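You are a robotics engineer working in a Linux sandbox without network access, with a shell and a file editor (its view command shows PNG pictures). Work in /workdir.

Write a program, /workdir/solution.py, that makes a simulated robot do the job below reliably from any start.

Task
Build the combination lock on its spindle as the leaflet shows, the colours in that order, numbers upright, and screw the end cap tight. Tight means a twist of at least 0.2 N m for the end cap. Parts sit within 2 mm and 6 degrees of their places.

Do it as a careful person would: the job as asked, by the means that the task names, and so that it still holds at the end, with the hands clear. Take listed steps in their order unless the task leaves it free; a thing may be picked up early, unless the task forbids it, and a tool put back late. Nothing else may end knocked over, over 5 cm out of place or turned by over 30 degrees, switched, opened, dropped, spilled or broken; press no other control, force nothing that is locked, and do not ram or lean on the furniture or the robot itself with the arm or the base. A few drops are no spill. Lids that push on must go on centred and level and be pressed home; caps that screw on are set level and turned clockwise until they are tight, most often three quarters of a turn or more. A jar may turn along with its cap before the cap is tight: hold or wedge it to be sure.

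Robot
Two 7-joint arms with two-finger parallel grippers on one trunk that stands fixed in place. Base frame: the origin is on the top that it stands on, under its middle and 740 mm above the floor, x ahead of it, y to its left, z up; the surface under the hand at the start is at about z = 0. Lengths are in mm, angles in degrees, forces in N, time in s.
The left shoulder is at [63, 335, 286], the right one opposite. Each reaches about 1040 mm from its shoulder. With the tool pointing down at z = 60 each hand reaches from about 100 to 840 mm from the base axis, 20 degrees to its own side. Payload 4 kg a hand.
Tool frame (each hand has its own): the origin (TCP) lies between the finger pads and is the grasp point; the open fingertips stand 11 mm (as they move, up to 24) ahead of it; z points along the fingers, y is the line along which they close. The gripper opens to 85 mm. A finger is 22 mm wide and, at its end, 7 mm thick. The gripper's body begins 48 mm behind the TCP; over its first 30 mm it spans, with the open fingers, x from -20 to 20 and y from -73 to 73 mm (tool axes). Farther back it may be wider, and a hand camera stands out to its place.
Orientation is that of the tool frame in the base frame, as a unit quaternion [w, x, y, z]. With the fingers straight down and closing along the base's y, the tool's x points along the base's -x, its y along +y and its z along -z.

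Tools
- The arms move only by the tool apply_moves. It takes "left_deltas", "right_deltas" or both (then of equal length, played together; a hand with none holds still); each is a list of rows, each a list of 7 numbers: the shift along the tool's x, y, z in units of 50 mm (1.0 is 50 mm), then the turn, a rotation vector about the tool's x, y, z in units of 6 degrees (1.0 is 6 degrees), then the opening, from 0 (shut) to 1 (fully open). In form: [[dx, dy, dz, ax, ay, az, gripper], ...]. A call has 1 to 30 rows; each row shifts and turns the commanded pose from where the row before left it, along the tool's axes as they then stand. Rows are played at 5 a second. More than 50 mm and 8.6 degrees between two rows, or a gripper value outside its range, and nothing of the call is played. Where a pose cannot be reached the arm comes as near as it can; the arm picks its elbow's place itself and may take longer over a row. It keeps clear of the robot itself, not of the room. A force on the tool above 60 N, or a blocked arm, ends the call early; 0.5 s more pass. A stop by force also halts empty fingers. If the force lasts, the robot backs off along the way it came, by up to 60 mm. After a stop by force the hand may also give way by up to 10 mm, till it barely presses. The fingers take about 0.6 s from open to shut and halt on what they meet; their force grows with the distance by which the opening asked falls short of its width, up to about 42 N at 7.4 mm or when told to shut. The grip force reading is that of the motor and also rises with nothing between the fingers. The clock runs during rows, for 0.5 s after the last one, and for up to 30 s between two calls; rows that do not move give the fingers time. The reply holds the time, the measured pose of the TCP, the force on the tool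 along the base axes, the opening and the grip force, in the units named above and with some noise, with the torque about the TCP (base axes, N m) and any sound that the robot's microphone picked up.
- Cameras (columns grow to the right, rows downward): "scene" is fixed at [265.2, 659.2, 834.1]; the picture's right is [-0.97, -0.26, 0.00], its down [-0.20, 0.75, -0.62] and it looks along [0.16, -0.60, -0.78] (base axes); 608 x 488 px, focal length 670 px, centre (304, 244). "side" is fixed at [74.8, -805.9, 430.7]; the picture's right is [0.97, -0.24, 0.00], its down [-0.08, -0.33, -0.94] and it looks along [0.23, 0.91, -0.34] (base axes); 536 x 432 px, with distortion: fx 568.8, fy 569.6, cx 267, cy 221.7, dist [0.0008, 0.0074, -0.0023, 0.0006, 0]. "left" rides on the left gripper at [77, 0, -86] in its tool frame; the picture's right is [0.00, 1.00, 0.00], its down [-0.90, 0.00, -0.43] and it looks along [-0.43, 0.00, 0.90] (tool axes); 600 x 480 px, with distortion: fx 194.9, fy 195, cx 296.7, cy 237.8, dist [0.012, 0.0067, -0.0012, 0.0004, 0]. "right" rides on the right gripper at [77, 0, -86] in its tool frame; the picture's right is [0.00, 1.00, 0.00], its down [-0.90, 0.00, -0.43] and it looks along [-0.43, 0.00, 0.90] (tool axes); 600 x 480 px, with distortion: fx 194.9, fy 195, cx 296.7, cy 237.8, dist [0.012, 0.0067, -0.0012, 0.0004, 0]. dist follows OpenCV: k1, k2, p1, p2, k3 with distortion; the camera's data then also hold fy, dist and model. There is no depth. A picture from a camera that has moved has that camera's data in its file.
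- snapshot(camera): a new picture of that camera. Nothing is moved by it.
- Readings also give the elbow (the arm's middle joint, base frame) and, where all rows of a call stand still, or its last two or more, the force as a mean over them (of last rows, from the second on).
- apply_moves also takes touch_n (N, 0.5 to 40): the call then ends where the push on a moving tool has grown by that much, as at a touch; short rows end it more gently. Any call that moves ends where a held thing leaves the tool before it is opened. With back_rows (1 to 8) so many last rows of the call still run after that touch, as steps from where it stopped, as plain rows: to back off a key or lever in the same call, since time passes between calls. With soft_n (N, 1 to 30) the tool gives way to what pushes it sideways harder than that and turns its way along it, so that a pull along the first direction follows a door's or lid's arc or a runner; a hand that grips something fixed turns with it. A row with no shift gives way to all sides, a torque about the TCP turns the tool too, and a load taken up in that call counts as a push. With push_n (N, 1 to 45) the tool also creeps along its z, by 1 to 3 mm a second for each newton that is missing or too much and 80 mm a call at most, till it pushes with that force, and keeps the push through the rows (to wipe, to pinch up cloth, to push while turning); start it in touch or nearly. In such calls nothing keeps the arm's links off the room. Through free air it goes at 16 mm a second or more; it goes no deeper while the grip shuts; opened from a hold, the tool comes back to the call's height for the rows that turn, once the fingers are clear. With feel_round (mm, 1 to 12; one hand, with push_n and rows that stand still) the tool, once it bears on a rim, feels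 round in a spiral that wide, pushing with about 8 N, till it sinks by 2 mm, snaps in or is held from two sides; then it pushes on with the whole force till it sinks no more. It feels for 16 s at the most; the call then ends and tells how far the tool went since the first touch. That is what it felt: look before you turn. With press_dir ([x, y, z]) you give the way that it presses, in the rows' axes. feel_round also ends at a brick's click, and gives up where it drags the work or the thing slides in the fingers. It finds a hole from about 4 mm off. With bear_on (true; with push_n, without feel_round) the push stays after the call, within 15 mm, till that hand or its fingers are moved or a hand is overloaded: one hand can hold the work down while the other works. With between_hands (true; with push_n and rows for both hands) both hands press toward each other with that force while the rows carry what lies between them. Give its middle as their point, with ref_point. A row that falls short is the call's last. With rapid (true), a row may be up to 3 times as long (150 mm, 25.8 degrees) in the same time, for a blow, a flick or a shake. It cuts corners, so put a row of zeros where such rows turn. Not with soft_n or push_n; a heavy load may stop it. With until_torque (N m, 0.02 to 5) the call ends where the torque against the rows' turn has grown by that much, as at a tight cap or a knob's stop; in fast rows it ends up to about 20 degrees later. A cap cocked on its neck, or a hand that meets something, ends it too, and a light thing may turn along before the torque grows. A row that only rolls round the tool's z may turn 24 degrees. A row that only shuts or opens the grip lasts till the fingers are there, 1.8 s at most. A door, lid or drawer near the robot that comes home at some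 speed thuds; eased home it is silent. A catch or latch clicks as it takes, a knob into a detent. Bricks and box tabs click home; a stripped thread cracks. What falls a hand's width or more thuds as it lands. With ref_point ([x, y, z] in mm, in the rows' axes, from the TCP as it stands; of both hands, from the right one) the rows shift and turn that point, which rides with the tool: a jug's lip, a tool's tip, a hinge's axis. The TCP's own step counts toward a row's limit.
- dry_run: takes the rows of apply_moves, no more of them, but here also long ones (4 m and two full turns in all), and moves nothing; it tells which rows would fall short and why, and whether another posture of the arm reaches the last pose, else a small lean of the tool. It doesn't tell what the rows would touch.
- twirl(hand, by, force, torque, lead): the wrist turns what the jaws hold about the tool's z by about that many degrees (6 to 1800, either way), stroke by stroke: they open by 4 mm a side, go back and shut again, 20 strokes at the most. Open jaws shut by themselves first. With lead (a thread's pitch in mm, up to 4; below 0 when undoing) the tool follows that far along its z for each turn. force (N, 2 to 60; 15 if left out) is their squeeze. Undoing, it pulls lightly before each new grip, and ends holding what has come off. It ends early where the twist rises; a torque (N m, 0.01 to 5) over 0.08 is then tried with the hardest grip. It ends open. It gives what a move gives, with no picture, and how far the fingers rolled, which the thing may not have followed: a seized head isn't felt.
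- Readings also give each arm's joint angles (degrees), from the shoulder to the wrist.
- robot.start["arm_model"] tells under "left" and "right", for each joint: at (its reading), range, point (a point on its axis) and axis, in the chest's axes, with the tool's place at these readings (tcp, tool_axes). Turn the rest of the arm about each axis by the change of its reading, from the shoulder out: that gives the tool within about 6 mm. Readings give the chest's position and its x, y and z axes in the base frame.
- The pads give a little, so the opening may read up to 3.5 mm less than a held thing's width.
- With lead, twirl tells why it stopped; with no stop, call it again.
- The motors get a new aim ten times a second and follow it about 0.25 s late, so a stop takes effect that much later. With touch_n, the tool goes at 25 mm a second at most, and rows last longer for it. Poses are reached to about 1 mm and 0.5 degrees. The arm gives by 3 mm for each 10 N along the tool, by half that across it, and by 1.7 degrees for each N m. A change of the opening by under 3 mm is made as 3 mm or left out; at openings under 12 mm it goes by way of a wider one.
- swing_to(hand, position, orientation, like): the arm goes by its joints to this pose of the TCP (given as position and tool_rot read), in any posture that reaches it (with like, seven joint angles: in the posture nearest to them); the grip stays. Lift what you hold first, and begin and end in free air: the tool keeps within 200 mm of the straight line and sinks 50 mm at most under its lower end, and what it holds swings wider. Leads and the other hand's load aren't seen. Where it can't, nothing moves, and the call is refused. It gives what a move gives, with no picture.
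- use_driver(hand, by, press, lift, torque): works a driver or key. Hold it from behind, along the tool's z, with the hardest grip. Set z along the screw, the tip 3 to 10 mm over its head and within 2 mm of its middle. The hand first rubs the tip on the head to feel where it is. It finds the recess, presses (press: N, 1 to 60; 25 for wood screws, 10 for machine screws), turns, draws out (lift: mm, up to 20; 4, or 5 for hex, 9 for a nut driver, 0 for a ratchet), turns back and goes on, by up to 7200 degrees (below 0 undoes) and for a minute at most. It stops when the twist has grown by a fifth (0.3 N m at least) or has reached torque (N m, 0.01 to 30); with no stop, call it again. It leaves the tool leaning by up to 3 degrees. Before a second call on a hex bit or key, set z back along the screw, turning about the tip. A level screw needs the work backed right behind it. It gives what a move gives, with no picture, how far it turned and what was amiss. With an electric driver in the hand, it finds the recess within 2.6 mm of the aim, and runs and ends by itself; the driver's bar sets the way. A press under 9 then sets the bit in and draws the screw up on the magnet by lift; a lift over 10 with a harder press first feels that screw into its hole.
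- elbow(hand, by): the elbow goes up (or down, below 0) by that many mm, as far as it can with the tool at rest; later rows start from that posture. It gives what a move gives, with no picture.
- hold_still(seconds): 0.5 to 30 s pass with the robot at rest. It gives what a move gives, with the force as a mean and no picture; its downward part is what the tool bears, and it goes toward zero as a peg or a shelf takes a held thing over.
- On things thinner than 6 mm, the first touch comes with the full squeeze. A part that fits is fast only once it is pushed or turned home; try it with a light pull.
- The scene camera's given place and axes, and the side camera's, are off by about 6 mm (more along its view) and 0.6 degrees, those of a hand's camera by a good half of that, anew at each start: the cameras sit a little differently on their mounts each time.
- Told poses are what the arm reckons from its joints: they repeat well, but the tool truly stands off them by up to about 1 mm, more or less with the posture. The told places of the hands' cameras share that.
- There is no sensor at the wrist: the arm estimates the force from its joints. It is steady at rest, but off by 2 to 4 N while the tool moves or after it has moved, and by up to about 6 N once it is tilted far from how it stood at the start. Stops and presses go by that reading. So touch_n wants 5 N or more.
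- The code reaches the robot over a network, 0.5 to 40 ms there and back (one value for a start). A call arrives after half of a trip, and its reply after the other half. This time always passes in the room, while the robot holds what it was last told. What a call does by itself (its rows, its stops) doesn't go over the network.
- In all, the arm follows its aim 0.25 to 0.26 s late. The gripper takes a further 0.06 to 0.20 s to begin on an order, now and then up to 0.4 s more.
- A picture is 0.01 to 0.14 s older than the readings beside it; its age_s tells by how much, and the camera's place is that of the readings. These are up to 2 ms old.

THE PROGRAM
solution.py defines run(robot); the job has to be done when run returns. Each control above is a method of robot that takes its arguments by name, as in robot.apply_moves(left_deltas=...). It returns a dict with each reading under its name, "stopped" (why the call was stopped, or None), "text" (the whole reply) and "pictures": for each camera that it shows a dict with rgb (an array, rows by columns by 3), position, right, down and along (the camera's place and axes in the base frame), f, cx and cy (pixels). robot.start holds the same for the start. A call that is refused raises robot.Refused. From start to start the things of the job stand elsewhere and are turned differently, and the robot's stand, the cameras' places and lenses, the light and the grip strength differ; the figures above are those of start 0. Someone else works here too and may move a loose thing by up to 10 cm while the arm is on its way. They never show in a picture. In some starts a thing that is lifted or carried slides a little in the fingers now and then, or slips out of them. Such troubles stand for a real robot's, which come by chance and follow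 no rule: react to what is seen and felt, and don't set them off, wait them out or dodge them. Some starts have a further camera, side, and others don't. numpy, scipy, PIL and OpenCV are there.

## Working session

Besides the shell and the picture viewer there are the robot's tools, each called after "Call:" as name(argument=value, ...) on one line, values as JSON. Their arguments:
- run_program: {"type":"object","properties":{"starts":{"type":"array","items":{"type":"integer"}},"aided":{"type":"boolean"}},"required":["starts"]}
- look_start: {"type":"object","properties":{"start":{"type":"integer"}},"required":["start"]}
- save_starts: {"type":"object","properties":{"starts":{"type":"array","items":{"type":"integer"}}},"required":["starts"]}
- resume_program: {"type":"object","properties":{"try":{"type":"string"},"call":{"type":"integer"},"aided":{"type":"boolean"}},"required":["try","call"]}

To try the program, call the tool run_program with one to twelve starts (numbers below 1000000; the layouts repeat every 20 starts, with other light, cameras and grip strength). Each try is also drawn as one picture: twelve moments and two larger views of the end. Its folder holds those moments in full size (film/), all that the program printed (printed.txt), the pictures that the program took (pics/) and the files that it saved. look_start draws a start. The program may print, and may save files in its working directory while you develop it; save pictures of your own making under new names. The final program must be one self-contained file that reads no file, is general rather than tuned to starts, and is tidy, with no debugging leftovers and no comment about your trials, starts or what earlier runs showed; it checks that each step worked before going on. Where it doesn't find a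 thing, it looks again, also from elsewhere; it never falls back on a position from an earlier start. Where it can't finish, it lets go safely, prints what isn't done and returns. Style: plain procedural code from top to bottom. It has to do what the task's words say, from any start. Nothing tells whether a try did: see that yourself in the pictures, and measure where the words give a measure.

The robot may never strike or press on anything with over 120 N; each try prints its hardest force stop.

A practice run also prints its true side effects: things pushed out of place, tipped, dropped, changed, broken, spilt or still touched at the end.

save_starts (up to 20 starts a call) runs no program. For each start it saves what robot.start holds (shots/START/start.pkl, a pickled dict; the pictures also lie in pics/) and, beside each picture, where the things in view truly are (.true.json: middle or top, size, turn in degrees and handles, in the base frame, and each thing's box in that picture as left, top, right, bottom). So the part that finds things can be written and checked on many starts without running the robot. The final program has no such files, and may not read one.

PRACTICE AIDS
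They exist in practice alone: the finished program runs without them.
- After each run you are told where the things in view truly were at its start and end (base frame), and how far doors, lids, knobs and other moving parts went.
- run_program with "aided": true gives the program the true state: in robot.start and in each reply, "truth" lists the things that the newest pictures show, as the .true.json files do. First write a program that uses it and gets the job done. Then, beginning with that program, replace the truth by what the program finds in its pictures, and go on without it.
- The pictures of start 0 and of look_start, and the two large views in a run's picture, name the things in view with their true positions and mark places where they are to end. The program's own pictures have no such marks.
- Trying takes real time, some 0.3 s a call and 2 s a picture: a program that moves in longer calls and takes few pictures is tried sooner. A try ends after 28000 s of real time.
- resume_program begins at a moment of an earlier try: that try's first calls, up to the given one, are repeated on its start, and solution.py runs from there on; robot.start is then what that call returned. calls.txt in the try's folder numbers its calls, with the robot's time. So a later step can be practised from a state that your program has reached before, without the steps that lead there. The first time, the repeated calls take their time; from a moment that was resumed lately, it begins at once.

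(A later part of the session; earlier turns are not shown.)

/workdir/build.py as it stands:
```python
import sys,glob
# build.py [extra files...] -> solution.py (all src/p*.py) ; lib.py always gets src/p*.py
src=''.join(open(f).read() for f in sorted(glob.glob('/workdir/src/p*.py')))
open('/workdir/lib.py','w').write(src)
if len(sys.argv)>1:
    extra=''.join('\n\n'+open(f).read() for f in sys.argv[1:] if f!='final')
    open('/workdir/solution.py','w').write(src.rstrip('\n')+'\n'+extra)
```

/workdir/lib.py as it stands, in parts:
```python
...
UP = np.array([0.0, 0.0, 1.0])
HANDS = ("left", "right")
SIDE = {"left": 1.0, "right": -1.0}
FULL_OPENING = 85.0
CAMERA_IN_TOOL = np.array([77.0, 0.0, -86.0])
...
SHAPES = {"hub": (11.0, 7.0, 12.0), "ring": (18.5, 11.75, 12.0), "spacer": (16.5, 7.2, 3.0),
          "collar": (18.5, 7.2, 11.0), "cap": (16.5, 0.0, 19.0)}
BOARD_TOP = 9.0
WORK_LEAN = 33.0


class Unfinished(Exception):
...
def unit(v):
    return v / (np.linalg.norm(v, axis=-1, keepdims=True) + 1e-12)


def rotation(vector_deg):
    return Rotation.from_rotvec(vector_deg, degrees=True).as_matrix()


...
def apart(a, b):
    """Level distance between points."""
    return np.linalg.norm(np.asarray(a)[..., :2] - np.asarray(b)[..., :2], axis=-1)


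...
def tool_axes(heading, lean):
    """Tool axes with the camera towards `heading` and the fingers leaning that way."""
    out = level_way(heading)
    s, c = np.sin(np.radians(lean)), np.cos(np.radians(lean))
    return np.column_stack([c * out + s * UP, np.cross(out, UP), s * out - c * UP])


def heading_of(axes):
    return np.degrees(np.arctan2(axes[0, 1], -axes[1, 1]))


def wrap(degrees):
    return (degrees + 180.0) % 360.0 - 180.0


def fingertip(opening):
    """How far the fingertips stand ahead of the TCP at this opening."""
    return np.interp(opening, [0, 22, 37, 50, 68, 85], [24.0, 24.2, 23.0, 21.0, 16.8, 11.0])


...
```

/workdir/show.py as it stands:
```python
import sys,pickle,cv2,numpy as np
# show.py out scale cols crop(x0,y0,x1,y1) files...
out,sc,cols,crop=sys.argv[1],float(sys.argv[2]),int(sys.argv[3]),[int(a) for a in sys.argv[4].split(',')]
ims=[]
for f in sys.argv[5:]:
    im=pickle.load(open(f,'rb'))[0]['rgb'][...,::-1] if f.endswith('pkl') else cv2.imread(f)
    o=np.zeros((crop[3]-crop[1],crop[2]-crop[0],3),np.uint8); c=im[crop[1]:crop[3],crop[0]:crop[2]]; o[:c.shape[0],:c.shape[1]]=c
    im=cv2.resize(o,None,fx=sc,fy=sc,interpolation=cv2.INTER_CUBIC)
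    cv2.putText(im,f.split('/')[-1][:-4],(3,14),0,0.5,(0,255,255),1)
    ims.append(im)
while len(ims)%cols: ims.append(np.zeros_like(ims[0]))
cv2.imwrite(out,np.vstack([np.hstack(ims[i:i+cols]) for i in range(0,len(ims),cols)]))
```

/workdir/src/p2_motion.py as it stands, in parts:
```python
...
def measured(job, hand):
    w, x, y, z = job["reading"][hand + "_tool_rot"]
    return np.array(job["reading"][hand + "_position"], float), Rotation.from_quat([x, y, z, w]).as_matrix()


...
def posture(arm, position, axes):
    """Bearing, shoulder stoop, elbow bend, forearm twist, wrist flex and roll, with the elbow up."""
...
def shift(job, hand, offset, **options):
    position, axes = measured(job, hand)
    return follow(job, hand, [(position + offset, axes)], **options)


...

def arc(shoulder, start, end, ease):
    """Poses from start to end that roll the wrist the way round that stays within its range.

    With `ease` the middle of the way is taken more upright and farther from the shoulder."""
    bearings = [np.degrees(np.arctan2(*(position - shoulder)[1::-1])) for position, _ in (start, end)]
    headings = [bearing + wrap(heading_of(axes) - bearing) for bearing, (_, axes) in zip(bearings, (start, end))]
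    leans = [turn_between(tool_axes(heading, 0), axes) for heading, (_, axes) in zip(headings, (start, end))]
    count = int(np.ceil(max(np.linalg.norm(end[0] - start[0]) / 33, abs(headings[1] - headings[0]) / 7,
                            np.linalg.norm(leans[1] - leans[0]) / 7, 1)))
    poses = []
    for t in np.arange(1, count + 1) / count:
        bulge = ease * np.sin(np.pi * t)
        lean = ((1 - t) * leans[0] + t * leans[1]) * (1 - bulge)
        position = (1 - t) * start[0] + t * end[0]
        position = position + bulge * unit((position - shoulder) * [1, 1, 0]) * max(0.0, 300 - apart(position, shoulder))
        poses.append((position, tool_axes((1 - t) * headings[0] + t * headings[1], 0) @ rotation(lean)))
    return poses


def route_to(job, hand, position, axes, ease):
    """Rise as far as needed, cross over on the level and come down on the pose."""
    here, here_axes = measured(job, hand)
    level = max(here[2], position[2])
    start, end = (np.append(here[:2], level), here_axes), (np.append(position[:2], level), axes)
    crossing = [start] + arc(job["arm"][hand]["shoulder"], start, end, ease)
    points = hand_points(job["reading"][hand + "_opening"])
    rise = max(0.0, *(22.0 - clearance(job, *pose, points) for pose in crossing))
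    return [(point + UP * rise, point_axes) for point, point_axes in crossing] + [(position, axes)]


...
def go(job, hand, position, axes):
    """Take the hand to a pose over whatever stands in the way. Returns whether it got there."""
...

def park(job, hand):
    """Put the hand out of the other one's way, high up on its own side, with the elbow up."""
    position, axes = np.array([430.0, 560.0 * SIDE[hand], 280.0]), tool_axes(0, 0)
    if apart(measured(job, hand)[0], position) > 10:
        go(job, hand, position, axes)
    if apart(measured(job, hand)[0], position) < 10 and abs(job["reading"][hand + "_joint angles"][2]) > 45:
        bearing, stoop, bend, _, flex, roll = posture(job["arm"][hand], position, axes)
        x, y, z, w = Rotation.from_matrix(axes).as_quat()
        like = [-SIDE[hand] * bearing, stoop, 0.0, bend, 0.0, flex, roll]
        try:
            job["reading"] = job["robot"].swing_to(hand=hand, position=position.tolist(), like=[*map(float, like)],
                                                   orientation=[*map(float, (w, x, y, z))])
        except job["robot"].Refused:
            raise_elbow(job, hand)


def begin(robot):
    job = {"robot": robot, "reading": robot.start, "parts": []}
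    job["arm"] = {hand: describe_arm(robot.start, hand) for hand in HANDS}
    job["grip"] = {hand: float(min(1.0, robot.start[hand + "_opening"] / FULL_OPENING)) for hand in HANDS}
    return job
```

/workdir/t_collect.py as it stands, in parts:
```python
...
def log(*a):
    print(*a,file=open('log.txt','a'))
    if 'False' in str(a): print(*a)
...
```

```bash
cd /workdir; head -3 runs/010_start5/log.txt; ls runs/010_start5 | tr '\n' ' '; python3 show.py v/a.png 0.6 5 0,0,600,400 $(for s in 010_start1 010_start7 010_start8 010_start9 010_start11 010_start17 010_start18 010_start5 009_start2; do echo runs/$s/sv_left1.pkl runs/$s/sv_right1.pkl; done) runs/010_start18/sv_right0.pkl runs/010_start18/sv_right2.pkl
```

```text
   park left [425.7 339.  340.1] [122. -13. 113.  94.  12.  81. 170.] [  2.   8.  92.   0.  80. 179.]  1.9
   park right [ 430.  -560.1  279.8] [-14.  20.  26.  89.  -9.  73.  41.] [-32.  19.  89.   0.  72.  32.]  13.5
   survey True right [350.7 -74.5 190.3] [ 15.  14.  -9. 122. -34.  39.  92.] [ 23.  13. 122.  37.  40.  95.]  19.9
calls.txt cl_00_0.pkl cl_00_1.pkl cl_01_0.pkl cl_01_1.pkl cl_02_0.pkl cl_02_1.pkl cl_03_0.pkl cl_03_1.pkl cl_04_0.pkl cl_04_1.pkl cl_05_0.pkl cl_05_1.pkl cl_06_0.pkl cl_06_1.pkl cl_07_0.pkl cl_07_1.pkl cl_08_0.pkl cl_08_1.pkl cl_09_0.pkl cl_09_1.pkl cl_10_0.pkl cl_10_1.pkl cl_11_0.pkl cl_11_1.pkl cl_12_0.pkl cl_12_1.pkl cl_13_0.pkl cl_13_1.pkl cl_14_0.pkl cl_14_1.pkl cl_15_0.pkl cl_15_1.pkl film film.png lf_left0.pkl log.txt pics printed.txt solution.py sv_left0.pkl sv_left1.pkl sv_left2.pkl sv_right0.pkl sv_right1.pkl sv_right2.pkl tp_left0.pkl tp_left1.pkl tp_left2.pkl tp_right0.pkl tp_right1.pkl tp_right2.pkl 
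```

View /workdir/v/a.png

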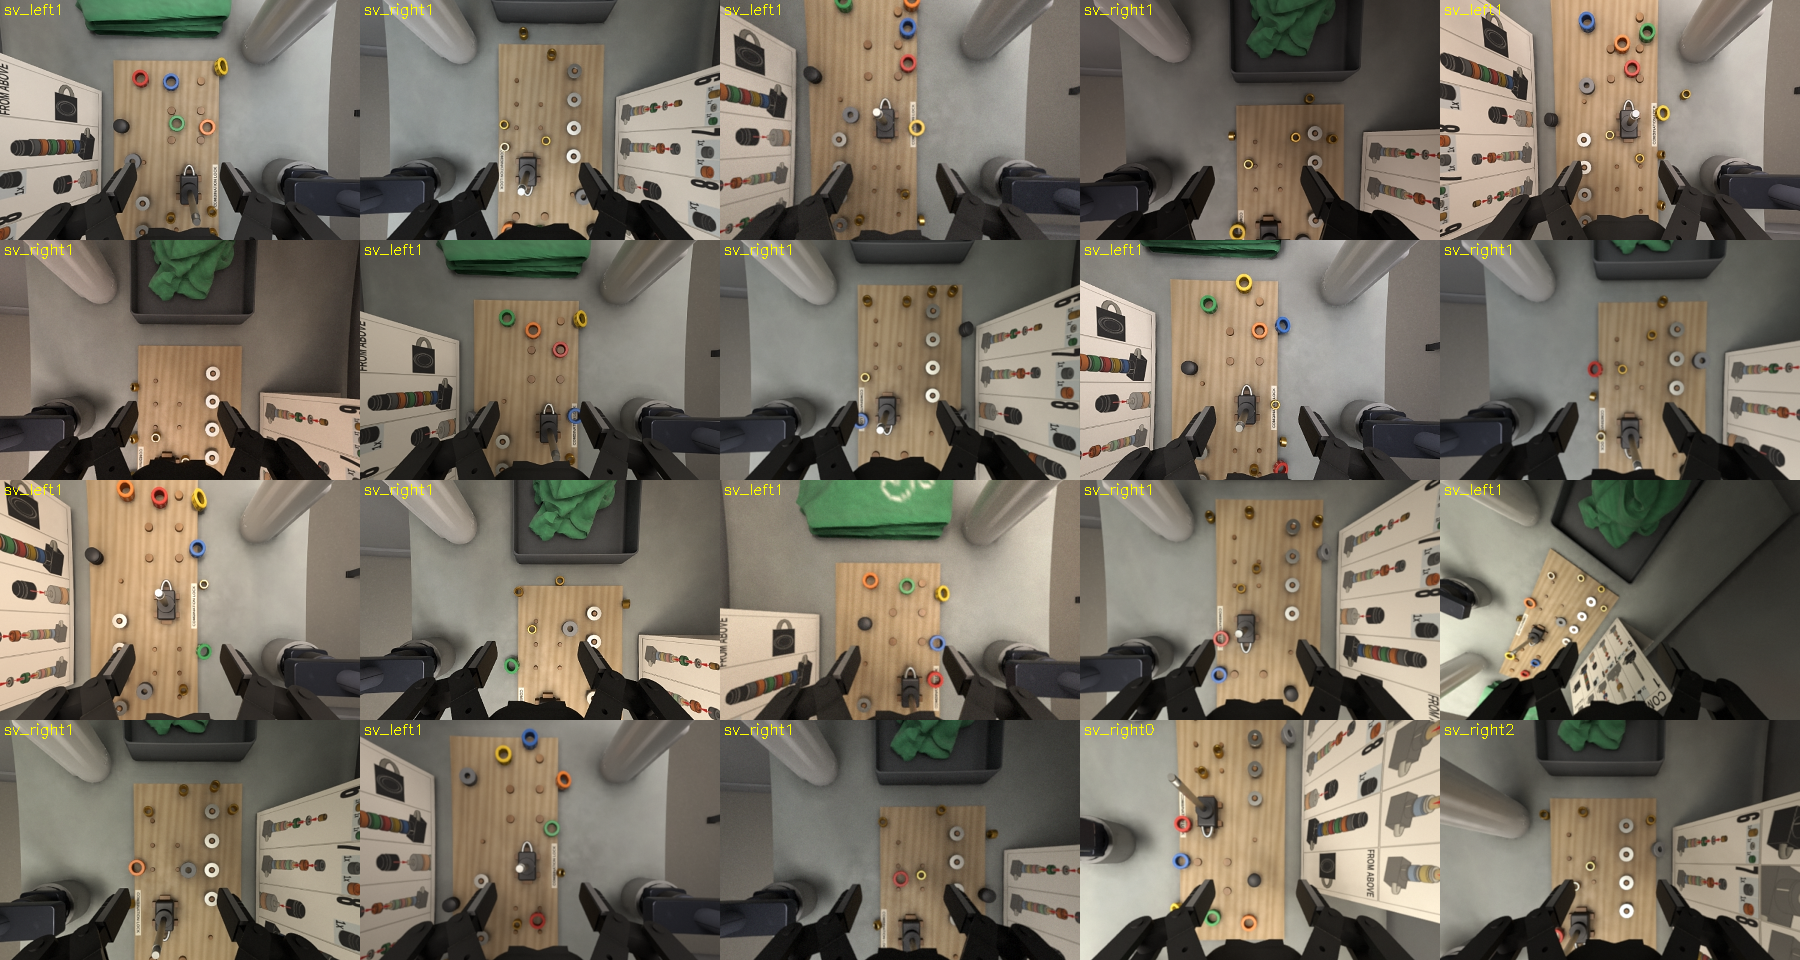

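```bash
cd /workdir; python3 - <<'E'
s=open('src/p2_motion.py').read()
old=s[s.index('def arc('):s.index('    leans = [turn_between')]
new='''def arc(job, hand, start, end, ease):
    """Poses from start to end that roll the wrist the way round that stays within its range.

    With `ease` the middle of the way is taken more upright and farther from the shoulder."""
    shoulder = job["arm"][hand]["shoulder"]
    middles = [np.degrees(np.arctan2(*(position - shoulder)[1::-1])) for position, _ in (start, end)]
    middles[0] -= SIDE[hand] * job["reading"][hand + "_joint angles"][6] / 2
    headings = [middle + wrap(heading_of(axes) - middle) for middle, (_, axes) in zip(middles, (start, end))]
'''
s=s.replace(old,new).replace('arc(job["arm"][hand]["shoulder"], start, end, ease)','arc(job, hand, start, end, ease)')
old=s[s.index('def park('):s.index('def begin(')]
new='''def park(job, hand):
    """Put the hand out of the other one's way, high up on its own side, with the elbow up."""
    position, axes = np.array([430.0, 560.0 * SIDE[hand], PARK_Z]), tool_axes(0, 0)
    if apart(measured(job, hand)[0], position) < 10:
        return
    if abs(job["reading"][hand + "_joint angles"][2]) < 45 and go(job, hand, position, axes):
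        return
    shift(job, hand, UP * max(0.0, PARK_Z - measured(job, hand)[0][2]))
    bearing, stoop, bend, _, flex, roll = posture(job["arm"][hand], position, axes)
    like = [-SIDE[hand] * bearing, stoop, 0.0, bend, 0.0, flex, -SIDE[hand] * roll]
    x, y, z, w = Rotation.from_matrix(axes).as_quat()
    try:
        job["reading"] = job["robot"].swing_to(hand=hand, position=position.tolist(), like=[*map(float, like)],
                                               orientation=[*map(float, (w, x, y, z))])
    except job["robot"].Refused:
        go(job, hand, position, axes)


'''
s=s.replace(old,new)
open('src/p2_motion.py','w').write(s)
s=open('src/p1_head.py').read()
s=s.replace("WORK_LEAN = 33.0\n","WORK_LEAN = 33.0\nPARK_Z = 350.0\n")
open('src/p1_head.py','w').write(s)
E
cat > src/p3_vision.py <<'E'
# ---------------------------------------------------------------- pictures

def project(view, points):
    """Pixels of points in the base frame, and their depth along the view."""
    x, y, depth = np.moveaxis((points - view["position"]) @ view["frame"], -1, 0)
    x, y = x / np.maximum(depth, 1.0), y / np.maximum(depth, 1.0)
    k1, k2, p1, p2, k3 = view["dist"]
    r2 = np.minimum(x * x + y * y, 9.0)
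    bulge = 1 + r2 * (k1 + r2 * (k2 + r2 * k3))
    column = view["f"] * (x * bulge + 2 * p1 * x * y + p2 * (r2 + 2 * x * x)) + view["cx"]
    row = view["fy"] * (y * bulge + 2 * p2 * x * y + p1 * (r2 + 2 * y * y)) + view["cy"]
    return column, row, depth


def sample(view, layer, points):
    """What one of the view's layers shows at these points."""
    column, row, _ = project(view, points)
    flat = [np.float32(a).reshape(len(a), -1) for a in (column, row)]
    values = cv2.remap(view[layer], *flat, cv2.INTER_LINEAR, borderMode=cv2.BORDER_REPLICATE)
    return values.reshape(column.shape + view[layer].shape[2:])


def in_sight(view, points):
    """Which points lie in the picture and are not hidden by the camera's own gripper."""
    column, row, depth = project(view, points)
    rows, columns = view["rgb"].shape[:2]
    inside = (depth > 20) & (column > 2) & (column < columns - 3) & (row > 2) & (row < rows - 3)
    position, axes = view["tool"]
    eye = (view["position"] - position) @ axes
    way = (points - view["position"]) @ axes
    gap, tip = view["opening"] / 2, fingertip(view["opening"])
    for face in (11.0, 0.0, -11.0):
        share = (face - eye[0]) / np.minimum(way[..., 0], -1e-3)
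        across, along = np.abs(eye[1] + share * way[..., 1]), eye[2] + share * way[..., 2]
        finger = (along < tip + 2) & (across > gap - 1.5) & (across < gap + 11 + 1.1 * (tip - along))
        inside &= (share > 1) | ~(finger | (along < -38))
    return inside


def make_view(picture, tool, opening, mount):
    """A picture with its camera's place corrected by the measured mount, and its colour layers."""
    frame = np.column_stack([unit(np.array(picture[key], float)) for key in ("right", "down", "along")])
    view = {key: picture[key] for key in ("rgb", "f", "cx", "cy")}
    view.update(fy=picture.get("fy", picture["f"]), dist=picture.get("dist", np.zeros(5)), opening=opening)
    axes = tool[1]
    told = np.array(picture["position"], float)
    view["tool"] = (told - axes @ CAMERA_IN_TOOL, axes)
    view["position"] = told + axes @ mount[:3]
    view["frame"] = rotation(axes @ mount[3:]) @ frame
    view["shades"] = shades(np.float32(picture["rgb"]))
    return view


def shades(rgb):
    """Lightness, redness and yellowness on a log scale, so that gains only shift them."""
    red, green, blue = np.moveaxis(np.log(rgb + 12.0), -1, 0)
    return np.float32(np.stack([(red + green + blue) / 3, red - green, (red + green) / 2 - blue], axis=-1))


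E
cat > data.py <<'E'
import glob,pickle,numpy as np,os
import lib
from lib import *
np.set_printoptions(precision=2,suppress=True,linewidth=200)
def kind_of(n): return next(k for k,w in [('hub','hub'),('spacer','spacer'),('ring','number'),('collar','collar'),('cap','cap')] if w in n)
def name_of(n): return n.split()[0] if 'number' in n else kind_of(n)
RUNS=sorted(r for r in glob.glob('/workdir/runs/0*') if os.path.exists(r+'/sv_left0.pkl'))
def load(f,mounts=None):
    p,r,t=pickle.load(open(f,'rb'))
    h=min(HANDS,key=lambda h:np.linalg.norm(np.array(r[h+'_position'])-p['position']))
    v=make_view(p,measured({'reading':r},h),r[h+'_opening'],np.zeros(6) if mounts is None else mounts[h]); v['hand']=h; v['truth']=t; v['reading']=r; v['file']=f
    return v
def truth_job(run):
    things={}
    for f in sorted(glob.glob(run+'/sv_*.pkl')):
        for t in pickle.load(open(f,'rb'))[2]: things[(t['name'],tuple(t['centre']))]=t
    things=sorted(things.values(),key=lambda t:t['centre'][1])
    sp=sorted([t['centre'] for t in things if 'spacer' in t['name'] and t['centre'][2]>17],key=lambda c:c[1])[0]
    S=np.array([sp[0]-110,sp[1]-36.3,138.5])
    return {'tip':S,'board':{'middle':S[:2]+[55,0],'axes':np.eye(2),'half':np.array([131,312.])},'things':things}
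E
python3 build.py; cat > an1.py <<'E'
from data import *
import matplotlib; matplotlib.use('Agg'); import matplotlib.pyplot as plt
E
python3 -c "import matplotlib" ; python3 - <<'E'
import sys; sys.path.insert(0,'/workdir')
from data import *
rng=np.random.default_rng(0)
pts={}
for run in RUNS:
    job=truth_job(run); S=job['tip']
    for f in sorted(glob.glob(run+'/cl_*.pkl')):
        v=load(f)
        P=np.c_[rng.uniform(-120,120,1500)+S[0]+55,rng.uniform(-300,300,1500)+S[1],np.full(1500,9)]
        m=in_sight(v,P)
        if m.sum()<30: continue
        w=np.median(sample(v,'shades',P[m]),0)
        pts.setdefault('woodref',[]).append(w[None])
        pts.setdefault('wood',[]).append(sample(v,'shades',P[m][:10])-w)
        P=np.c_[rng.uniform(-140,-100,100)+S[0],rng.uniform(-200,200,100)+S[1],np.full(100,0)]; m=in_sight(v,P)
        if m.sum()>5: pts.setdefault('table',[]).append(sample(v,'shades',P[m][:10])-w)
        t=job['things'][int(f[-8:-6])]; k=kind_of(t['name']); R,r,H=SHAPES[k]
        if t['tilt']>3: continue
        a=np.arange(24)*np.pi/12; P=np.array(t['centre'])+np.c_[np.cos(a)*(R+r)/2,np.sin(a)*(R+r)/2,np.full(24,H/2)]
        if in_sight(v,P).all(): pts.setdefault(name_of(t['name']),[]).append(sample(v,'shades',P)-w)
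for k,p in pts.items():
    p=np.vstack(p); print(k.ljust(8),len(p),*[np.percentile(p[:,i],[5,25,50,75,95]) for i in range(3)])
E
```

```text
woodref  319 [4.64 4.79 4.89 5.   5.14] [0.13 0.15 0.16 0.19 0.22] [0.28 0.31 0.34 0.35 0.38]
wood     3190 [-0.76 -0.17 -0.    0.09  0.22] [-0.11 -0.01 -0.    0.01  0.07] [-0.21 -0.02  0.    0.02  0.11]
table    2112 [-0.23  0.06  0.13  0.21  0.35] [-0.17 -0.16 -0.15 -0.14 -0.12] [-0.29 -0.27 -0.26 -0.26 -0.18]
blue     432 [-0.69 -0.29 -0.16 -0.04  0.1 ] [-0.54 -0.46 -0.36 -0.32 -0.11] [-0.96 -0.87 -0.75 -0.69 -0.31]
yellow   192 [-0.72 -0.19  0.02  0.17  0.31] [-0.15 -0.05  0.02  0.04  0.07] [0.09 0.28 0.38 0.73 0.95]
collar   384 [-0.36 -0.21 -0.08 -0.    0.06] [-0.14 -0.14 -0.13 -0.12 -0.11] [-0.31 -0.29 -0.28 -0.28 -0.26]
green    432 [-0.73 -0.36 -0.2  -0.05  0.06] [-0.78 -0.67 -0.52 -0.48 -0.26] [-0.18 -0.16 -0.14 -0.09 -0.02]
spacer   1920 [-0.46  0.    0.34  0.56  0.69] [-0.19 -0.14 -0.13 -0.12 -0.1 ] [-0.34 -0.26 -0.24 -0.22 -0.19]
cap      336 [-1.03 -0.83 -0.7  -0.57 -0.41] [-0.14 -0.13 -0.12 -0.11 -0.09] [-0.3  -0.28 -0.27 -0.25 -0.23]
red      432 [-0.83 -0.41 -0.19 -0.04  0.08] [-0.01  0.39  0.53  0.7   0.84] [-0.02  0.06  0.15  0.23  0.32]
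hub      1800 [-1.16 -0.69 -0.35  0.01  0.39] [-0.11  0.01  0.07  0.1   0.16] [-0.07  0.09  0.43  0.53  0.72]
orange   432 [-0.54 -0.23 -0.08  0.1   0.28] [0.06 0.24 0.3  0.38 0.44] [0.08 0.23 0.38 0.57 0.7 ]Traceback (most recent call last):
  File "<string>", line 1, in <module>
    import matplotlib
ModuleNotFoundError: No module named 'matplotlib'
```

```bash
cd /workdir; cat > crops.py <<'E'
from data import *
def crop(v,c,half=36,scale=3):
    u,w,_=project(v,np.array(c,float)); M=np.float32([[scale,0,(half-u)*scale],[0,scale,(half-w)*scale]])
    return cv2.warpAffine(v['rgb'][...,::-1].copy(),M,(2*half*scale,)*2,flags=cv2.INTER_CUBIC),M
def grid(ims,cols,out='/workdir/v/a.png'):
    ims=list(ims)
    while len(ims)%cols: ims.append(np.zeros_like(ims[0]))
    cv2.imwrite(out,np.vstack([np.hstack(ims[i:i+cols]) for i in range(0,len(ims),cols)]))
if __name__=='__main__':
    ims=[]
    for run in RUNS:
        for n,t in enumerate(truth_job(run)['things']):
            k=kind_of(t['name'])
            if (20<t['tilt']<170 and k!='ring') or (k in('cap','collar') and len(ims)<8):
                for i in (0,1):
                    im,_=crop(load(f'{run}/cl_{n:02}_{i}.pkl'),t['centre']); cv2.putText(im,f"{run[-7:]} {k} {t['tilt']}",(2,12),0,.45,(0,255,255)); ims.append(im)
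    grid(ims[:40],8)
E
python3 crops.py
```

```text
(no output)
```

View /workdir/v/a.png

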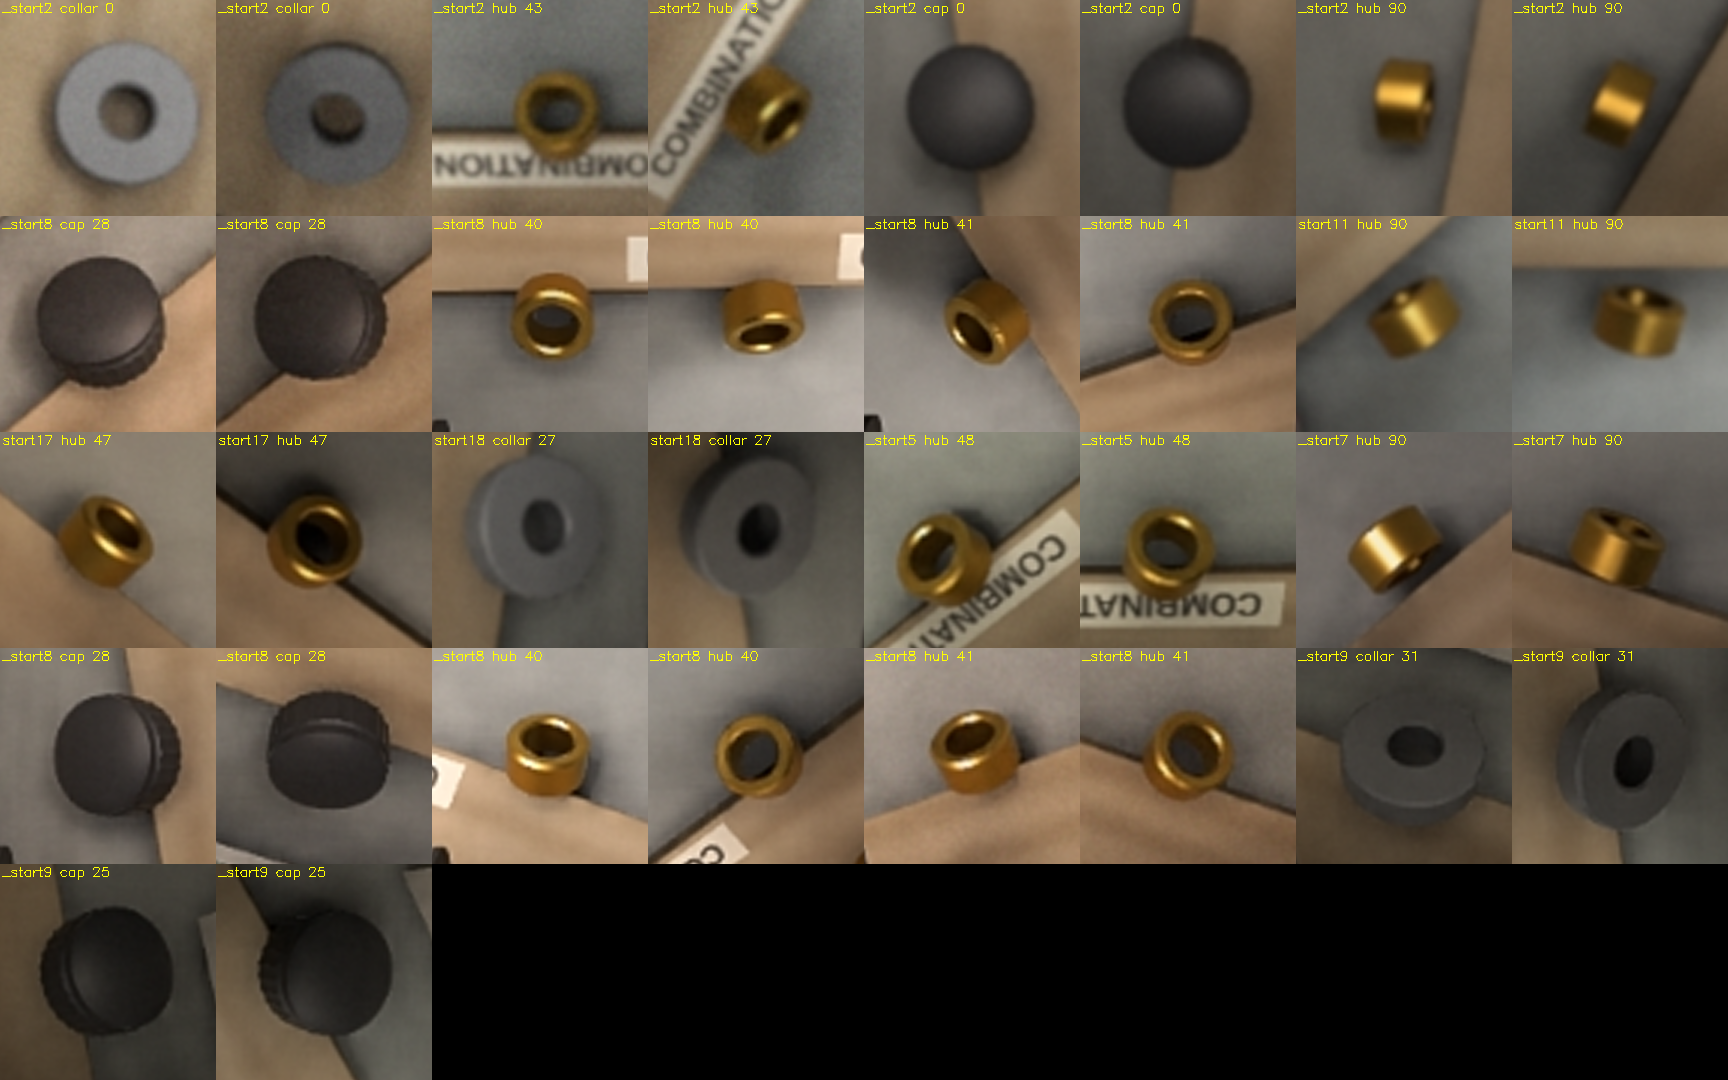

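```bash
cd /workdir; python3 - <<'E'
s=open('src/p3_vision.py').read()
s=s.replace('''    view["shades"] = shades(np.float32(picture["rgb"]))
''','''    view["shades"] = shades(np.float32(picture["rgb"]))
    view["tones"] = np.float32(picture["rgb"] @ np.array([[0.33, 1.0, 0.5], [0.34, -1.0, 0.5], [0.33, 0.0, -1.0]]))
''')
s+='''# ---------------------------------------------------------------- fitting outlines to edges

def nearest_edges(view, points, normals, reach, stress):
    """Offset in pixels along each normal to the best edge within reach, and that edge's contrast."""
    pixel = np.linalg.norm(points - view["position"], axis=-1) / view["f"]
    offsets = np.arange(-reach - 1.5, reach + 1.6, 0.5)
    profile = sample(view, "tones", points[..., None, :] + (pixel[..., None] * normals)[..., None, :] * offsets[:, None])
    light = profile[..., 0].mean(axis=-1, keepdims=True) + 15.0
    contrast = np.linalg.norm((profile[..., 3:, :] - profile[..., :-3, :]) * np.float32(stress), axis=-1) / light
    offsets = (offsets[3:] + offsets[:-3]) / 2
    before, middle, after = contrast[..., :-2], contrast[..., 1:-1], contrast[..., 2:]
    merit = np.sqrt(middle) * np.exp(-0.7 * (offsets[1:-1] / reach) ** 2) * (middle >= np.maximum(before, after))
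    best = np.argmax(merit, axis=-1)[..., None]
    before, middle, after, merit = (np.take_along_axis(a, best, -1)[..., 0] for a in (before, middle, after, merit))
    fraction = np.clip(0.5 * (after - before) / (2 * middle - before - after + 1e-6), -0.5, 0.5)
    return offsets[1:-1][best[..., 0]] + 0.5 * fraction, middle * (merit > 0), pixel


def align(outline, centres, frames, views, reaches, spread, stress=(1.0, 1.0, 1.0), masked=True):
    """Move each of several poses of a model until its outline lies on edges in all the views.

    `outline(centres, frames, eye)` gives points, tangents and which of them show. `spread` is how
    far each pose may stray, in mm and degrees along the base axes. Returns the poses and, for each,
    the share of its outline that edges bear out."""
    centres, frames = np.array(centres, float), np.array(frames, float)
    stiffness = np.diag(1.0 / (np.array(spread) * ([1.0] * 3 + [np.pi / 180] * 3)) ** 2)
    strayed = np.zeros((len(centres), 6))
    for reach in reaches:
        system = np.tile(stiffness, (len(centres), 1, 1))
        pull = -strayed @ stiffness
        support, count = np.zeros(len(centres)), np.zeros(len(centres))
        for view in views:
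            points, tangents, shown = outline(centres, frames, view["position"])
            if masked:
                shown = shown & in_sight(view, points)
            normals = unit(np.cross(tangents, points - view["position"]))
            gap, contrast, pixel = nearest_edges(view, points, normals, reach, stress)
            sure = shown * contrast ** 2 / (contrast ** 2 + 0.07 ** 2)
            weight = sure / (1 + (gap / (0.35 * reach)) ** 2) ** 2
            slope = np.concatenate([normals, np.cross(points - centres[:, None], normals)], -1) / pixel[..., None]
            system += np.einsum("kn,kni,knj->kij", weight, slope, slope)
            pull += np.einsum("kn,kni->ki", weight * gap, slope)
            support += np.sum(sure * np.exp(-(gap / 0.8) ** 2), axis=1)
            count += np.sum(shown, axis=1)
        step = np.linalg.solve(system, pull[..., None])[..., 0]
        strayed += step
        centres += step[:, :3]
        frames = Rotation.from_rotvec(step[:, 3:]).as_matrix() @ frames
    return centres, frames, support / (count + 10.0)


def line_outline(segments, spacing):
    """Outline of a rigid model that is made of straight edges."""
    points, tangents = [], []
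    for start, end in np.array(segments, float):
        count = int(np.ceil(np.linalg.norm(end - start) / spacing))
        points += [start + (end - start) * (i + 0.5) / count for i in range(count)]
        tangents += [unit(end - start)] * count

    def outline(centres, frames, eye):
        turned = np.transpose(frames, (0, 2, 1))
        return centres[:, None] + points @ turned, tangents @ turned, np.ones((len(centres), len(points)), bool)

    return outline


def measure_mount(views):
    """How far a hand's camera sits off its told place, from where it sees the open fingertips.

    Returns the shift and the turn in the tool's axes, and how well the fingers were matched."""
    gap, tip = np.mean([view["opening"] for view in views]) / 2, fingertip(FULL_OPENING)
    edges = np.array([[[10, gap, tip], [-10, gap, tip]], [[-11, gap, tip - 2], [-11, gap, tip - 30]],
                      [[11, gap + 1, tip], [11, gap + 6, tip]], [[11, gap + 7, tip - 1], [11, gap + 7, tip - 13]],
                      [[11, gap, tip - 2], [11, gap, tip - 30]]])
    outline = line_outline(np.vstack([edges, edges * [1, -1, 1]]) - CAMERA_IN_TOOL, 1.2)
    in_tool = [dict(view, position=CAMERA_IN_TOOL, frame=view["tool"][1].T @ view["frame"]) for view in views]
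    starts = CAMERA_IN_TOOL + np.array(list(itertools.product([-5, 0, 5], [-6, -3, 0, 3, 6], [-5, 0, 5])))
    centres, frames, scores = align(outline, starts, [np.eye(3)] * len(starts), in_tool, (4, 3, 2, 1.5, 1.5),
                                    (8, 8, 8, 0.1, 0.1, 0.1), masked=False)
    best = np.argmax(scores)
    turn = -Rotation.from_matrix(frames[best]).as_rotvec(degrees=True)
    return np.append(CAMERA_IN_TOOL - centres[best], turn), scores[best]


'''
open('src/p3_vision.py','w').write(s)
E
python3 build.py; cat > an1.py <<'E'
from crops import *
ims=[]; M={}
for run in RUNS:
    for h in HANDS:
        vs=[load(f) for f in sorted(glob.glob(f'{run}/sv_{h}*.pkl'))]
        m,sc=measure_mount(vs); M.setdefault(run,{})[h]=m
        others=[v for v in map(load,sorted(glob.glob(f'{run}/cl_*.pkl'))) if v['hand']==h][:9]
        alt=[measure_mount(others[i:i+3])[0][:3]-m[:3] for i in range(0,len(others)-2,3)]
        print(run[-7:],h,m,round(sc,2),vs[0]['opening'],*alt)
        if len(ims)<12:
            v=load(vs[1]['file'],M[run]); p,ax=v['tool']; gap=v['opening']/2
            for sg in (1,-1):
                im,A=crop(v,p+ax@[0,sg*gap,-3],36,4)
                for a,b in [[[11,gap,11],[-11,gap,11]],[[-11,gap,11],[-11,gap,-24]],[[11,gap,11],[11,gap+7,11]],[[11,gap+7,11],[11,gap+7,-5]],[[11,gap,11],[11,gap,-24]]]:
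                    for t in np.linspace(0,1,6):
                        u,w,_=project(v,p+ax@((np.array(a)*t+np.array(b)*(1-t))*[1,sg,1])); im[int(round(w*4+A[1,2])),int(round(u*4+A[0,2]))]=(0,255,0)
                ims.append(im)
grid(ims,6); pickle.dump(M,open('mounts.pkl','wb'))
E
time python3 an1.py
```

```text
_start2 left [-3.01  0.32  1.01 -0.02  0.01  0.01] 0.51 85.2 [-3.62 -2.56  5.86] [-3.62 -2.5   5.66] [0.11 0.   0.07]Traceback (most recent call last):
  File "/workdir/an1.py", line 16, in <module>
    u,w,_=project(v,p+ax@((np.array(a)*t+np.array(b)*(1-t))*[1,sg,1])); im[int(round(w*4+A[1,2])),int(round(u*4+A[0,2]))]=(0,255,0)
                                                                        ~~^^^^^^^^^^^^^^^^^^^^^^^^^^^^^^^^^^^^^^^^^^^^^^^
IndexError: index 344 is out of bounds for axis 0 with size 288

real	0m1.193s
user	0m1.211s
sys	0m0.176s
```

View /workdir/v/a.png

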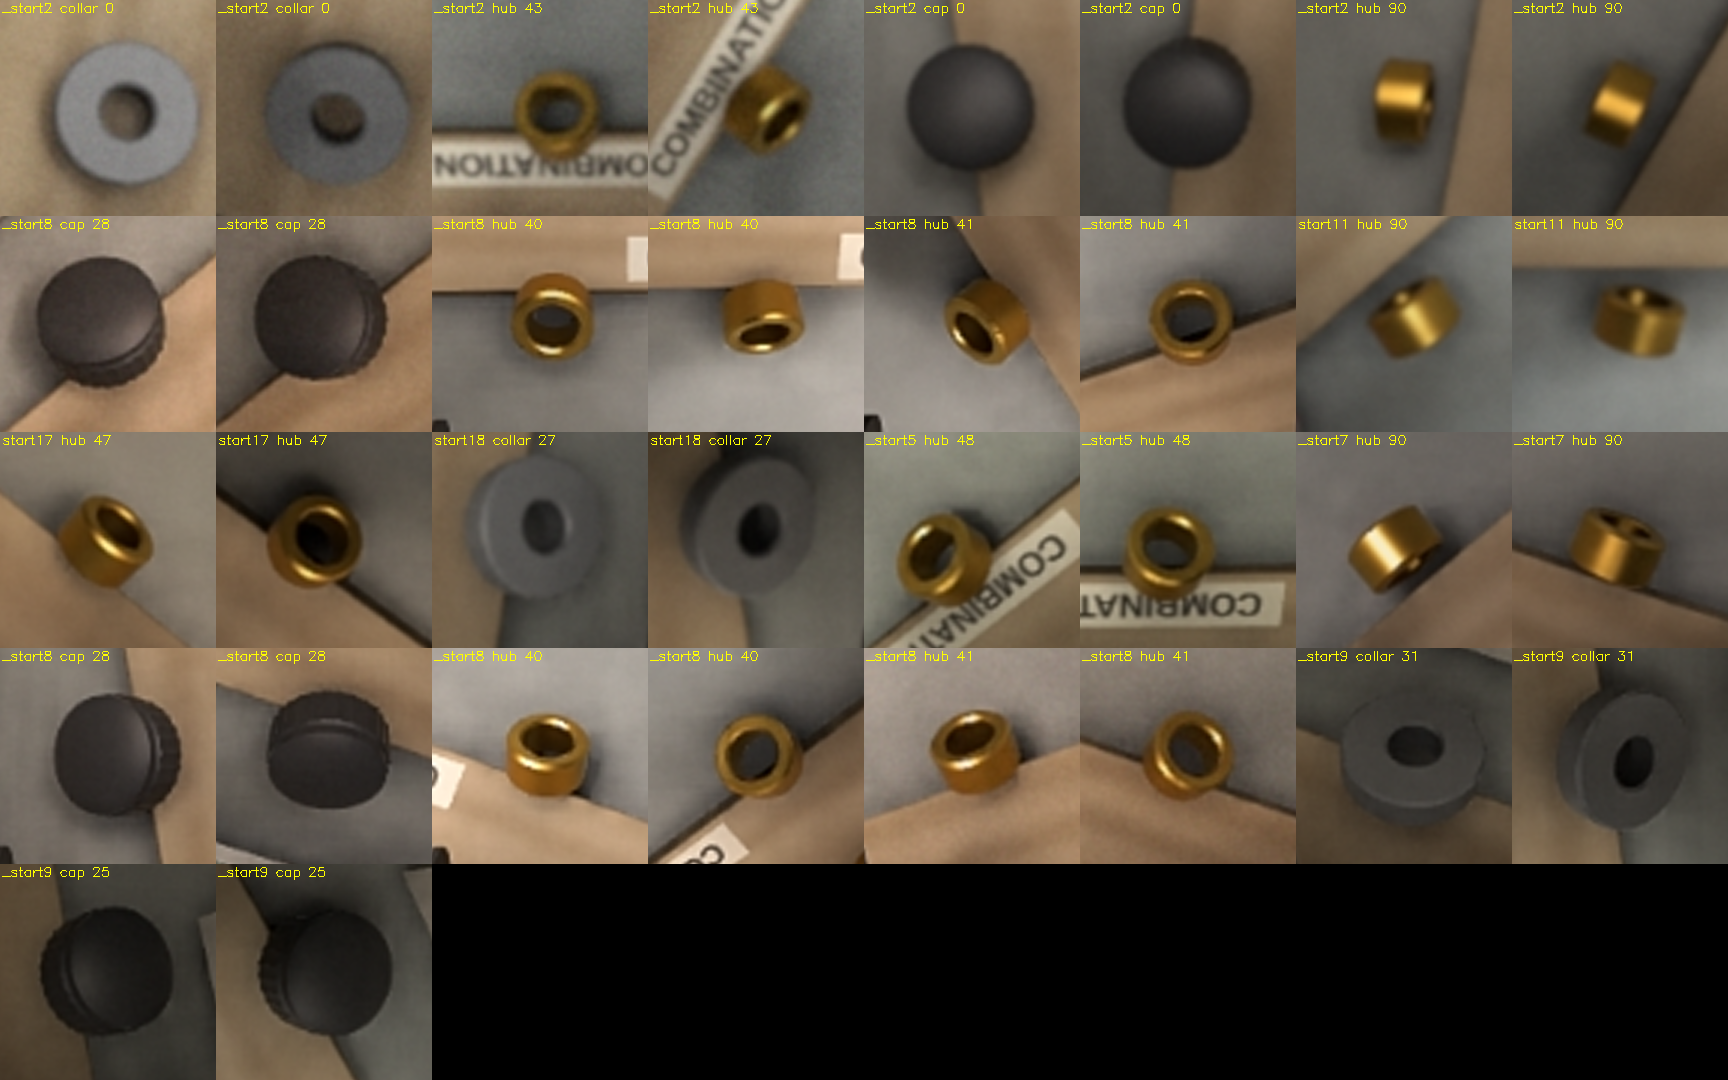

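```bash
cd /workdir; cat > an1.py <<'E'
from crops import *
ims=[]
for run in RUNS[2:4]+RUNS[:1]:
    for h in HANDS[:1]:
        vs=[v for v in map(load,sorted(glob.glob(f'{run}/cl_*.pkl')+glob.glob(f'{run}/sv_*.pkl'))) if v['hand']==h]
        m,sc=measure_mount(vs); print(m,sc)
        v=load(vs[1]['file'],{h:m}); p,ax=v['tool']; gap=v['opening']/2
        v['rgb']=np.uint8(np.clip((np.mean([x['rgb'] for x in vs],0)/170)**.7*255,0,255))
        for sg in (1,-1):
                im,A=crop(v,p+ax@[0,sg*gap,-8],45,6)
                for a,b in [[[11,gap,11],[-11,gap,11]],[[-11,gap,11],[-11,gap,-24]],[[11,gap,11],[11,gap+7,11]],[[11,gap+7,11],[11,gap+7,-5]],[[11,gap,11],[11,gap,-24]]]:
                    for t in np.linspace(0,1,6):
                        u,w,_=project(v,p+ax@((np.array(a)*t+np.array(b)*(1-t))*[1,sg,1])); cv2.circle(im,(int(round(u*6+A[0,2])),int(round(w*6+A[1,2]))),1,(0,255,0),-1)
                ims.append(im)
grid(ims[0::2]+ims[1::2],3)
E
time python3 an1.py
```

```text
[-1.69 -0.3   1.91 -0.15  0.04  0.05] 0.6827238574208242
[ 0.33  1.62  5.06 -0.23  0.04  0.21] 0.5063650396585412
[-3.01  0.42  0.94 -0.06  0.06  0.13] 0.5153614405331234
real	0m3.405s
user	0m3.387s
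sys	0m0.299s
```

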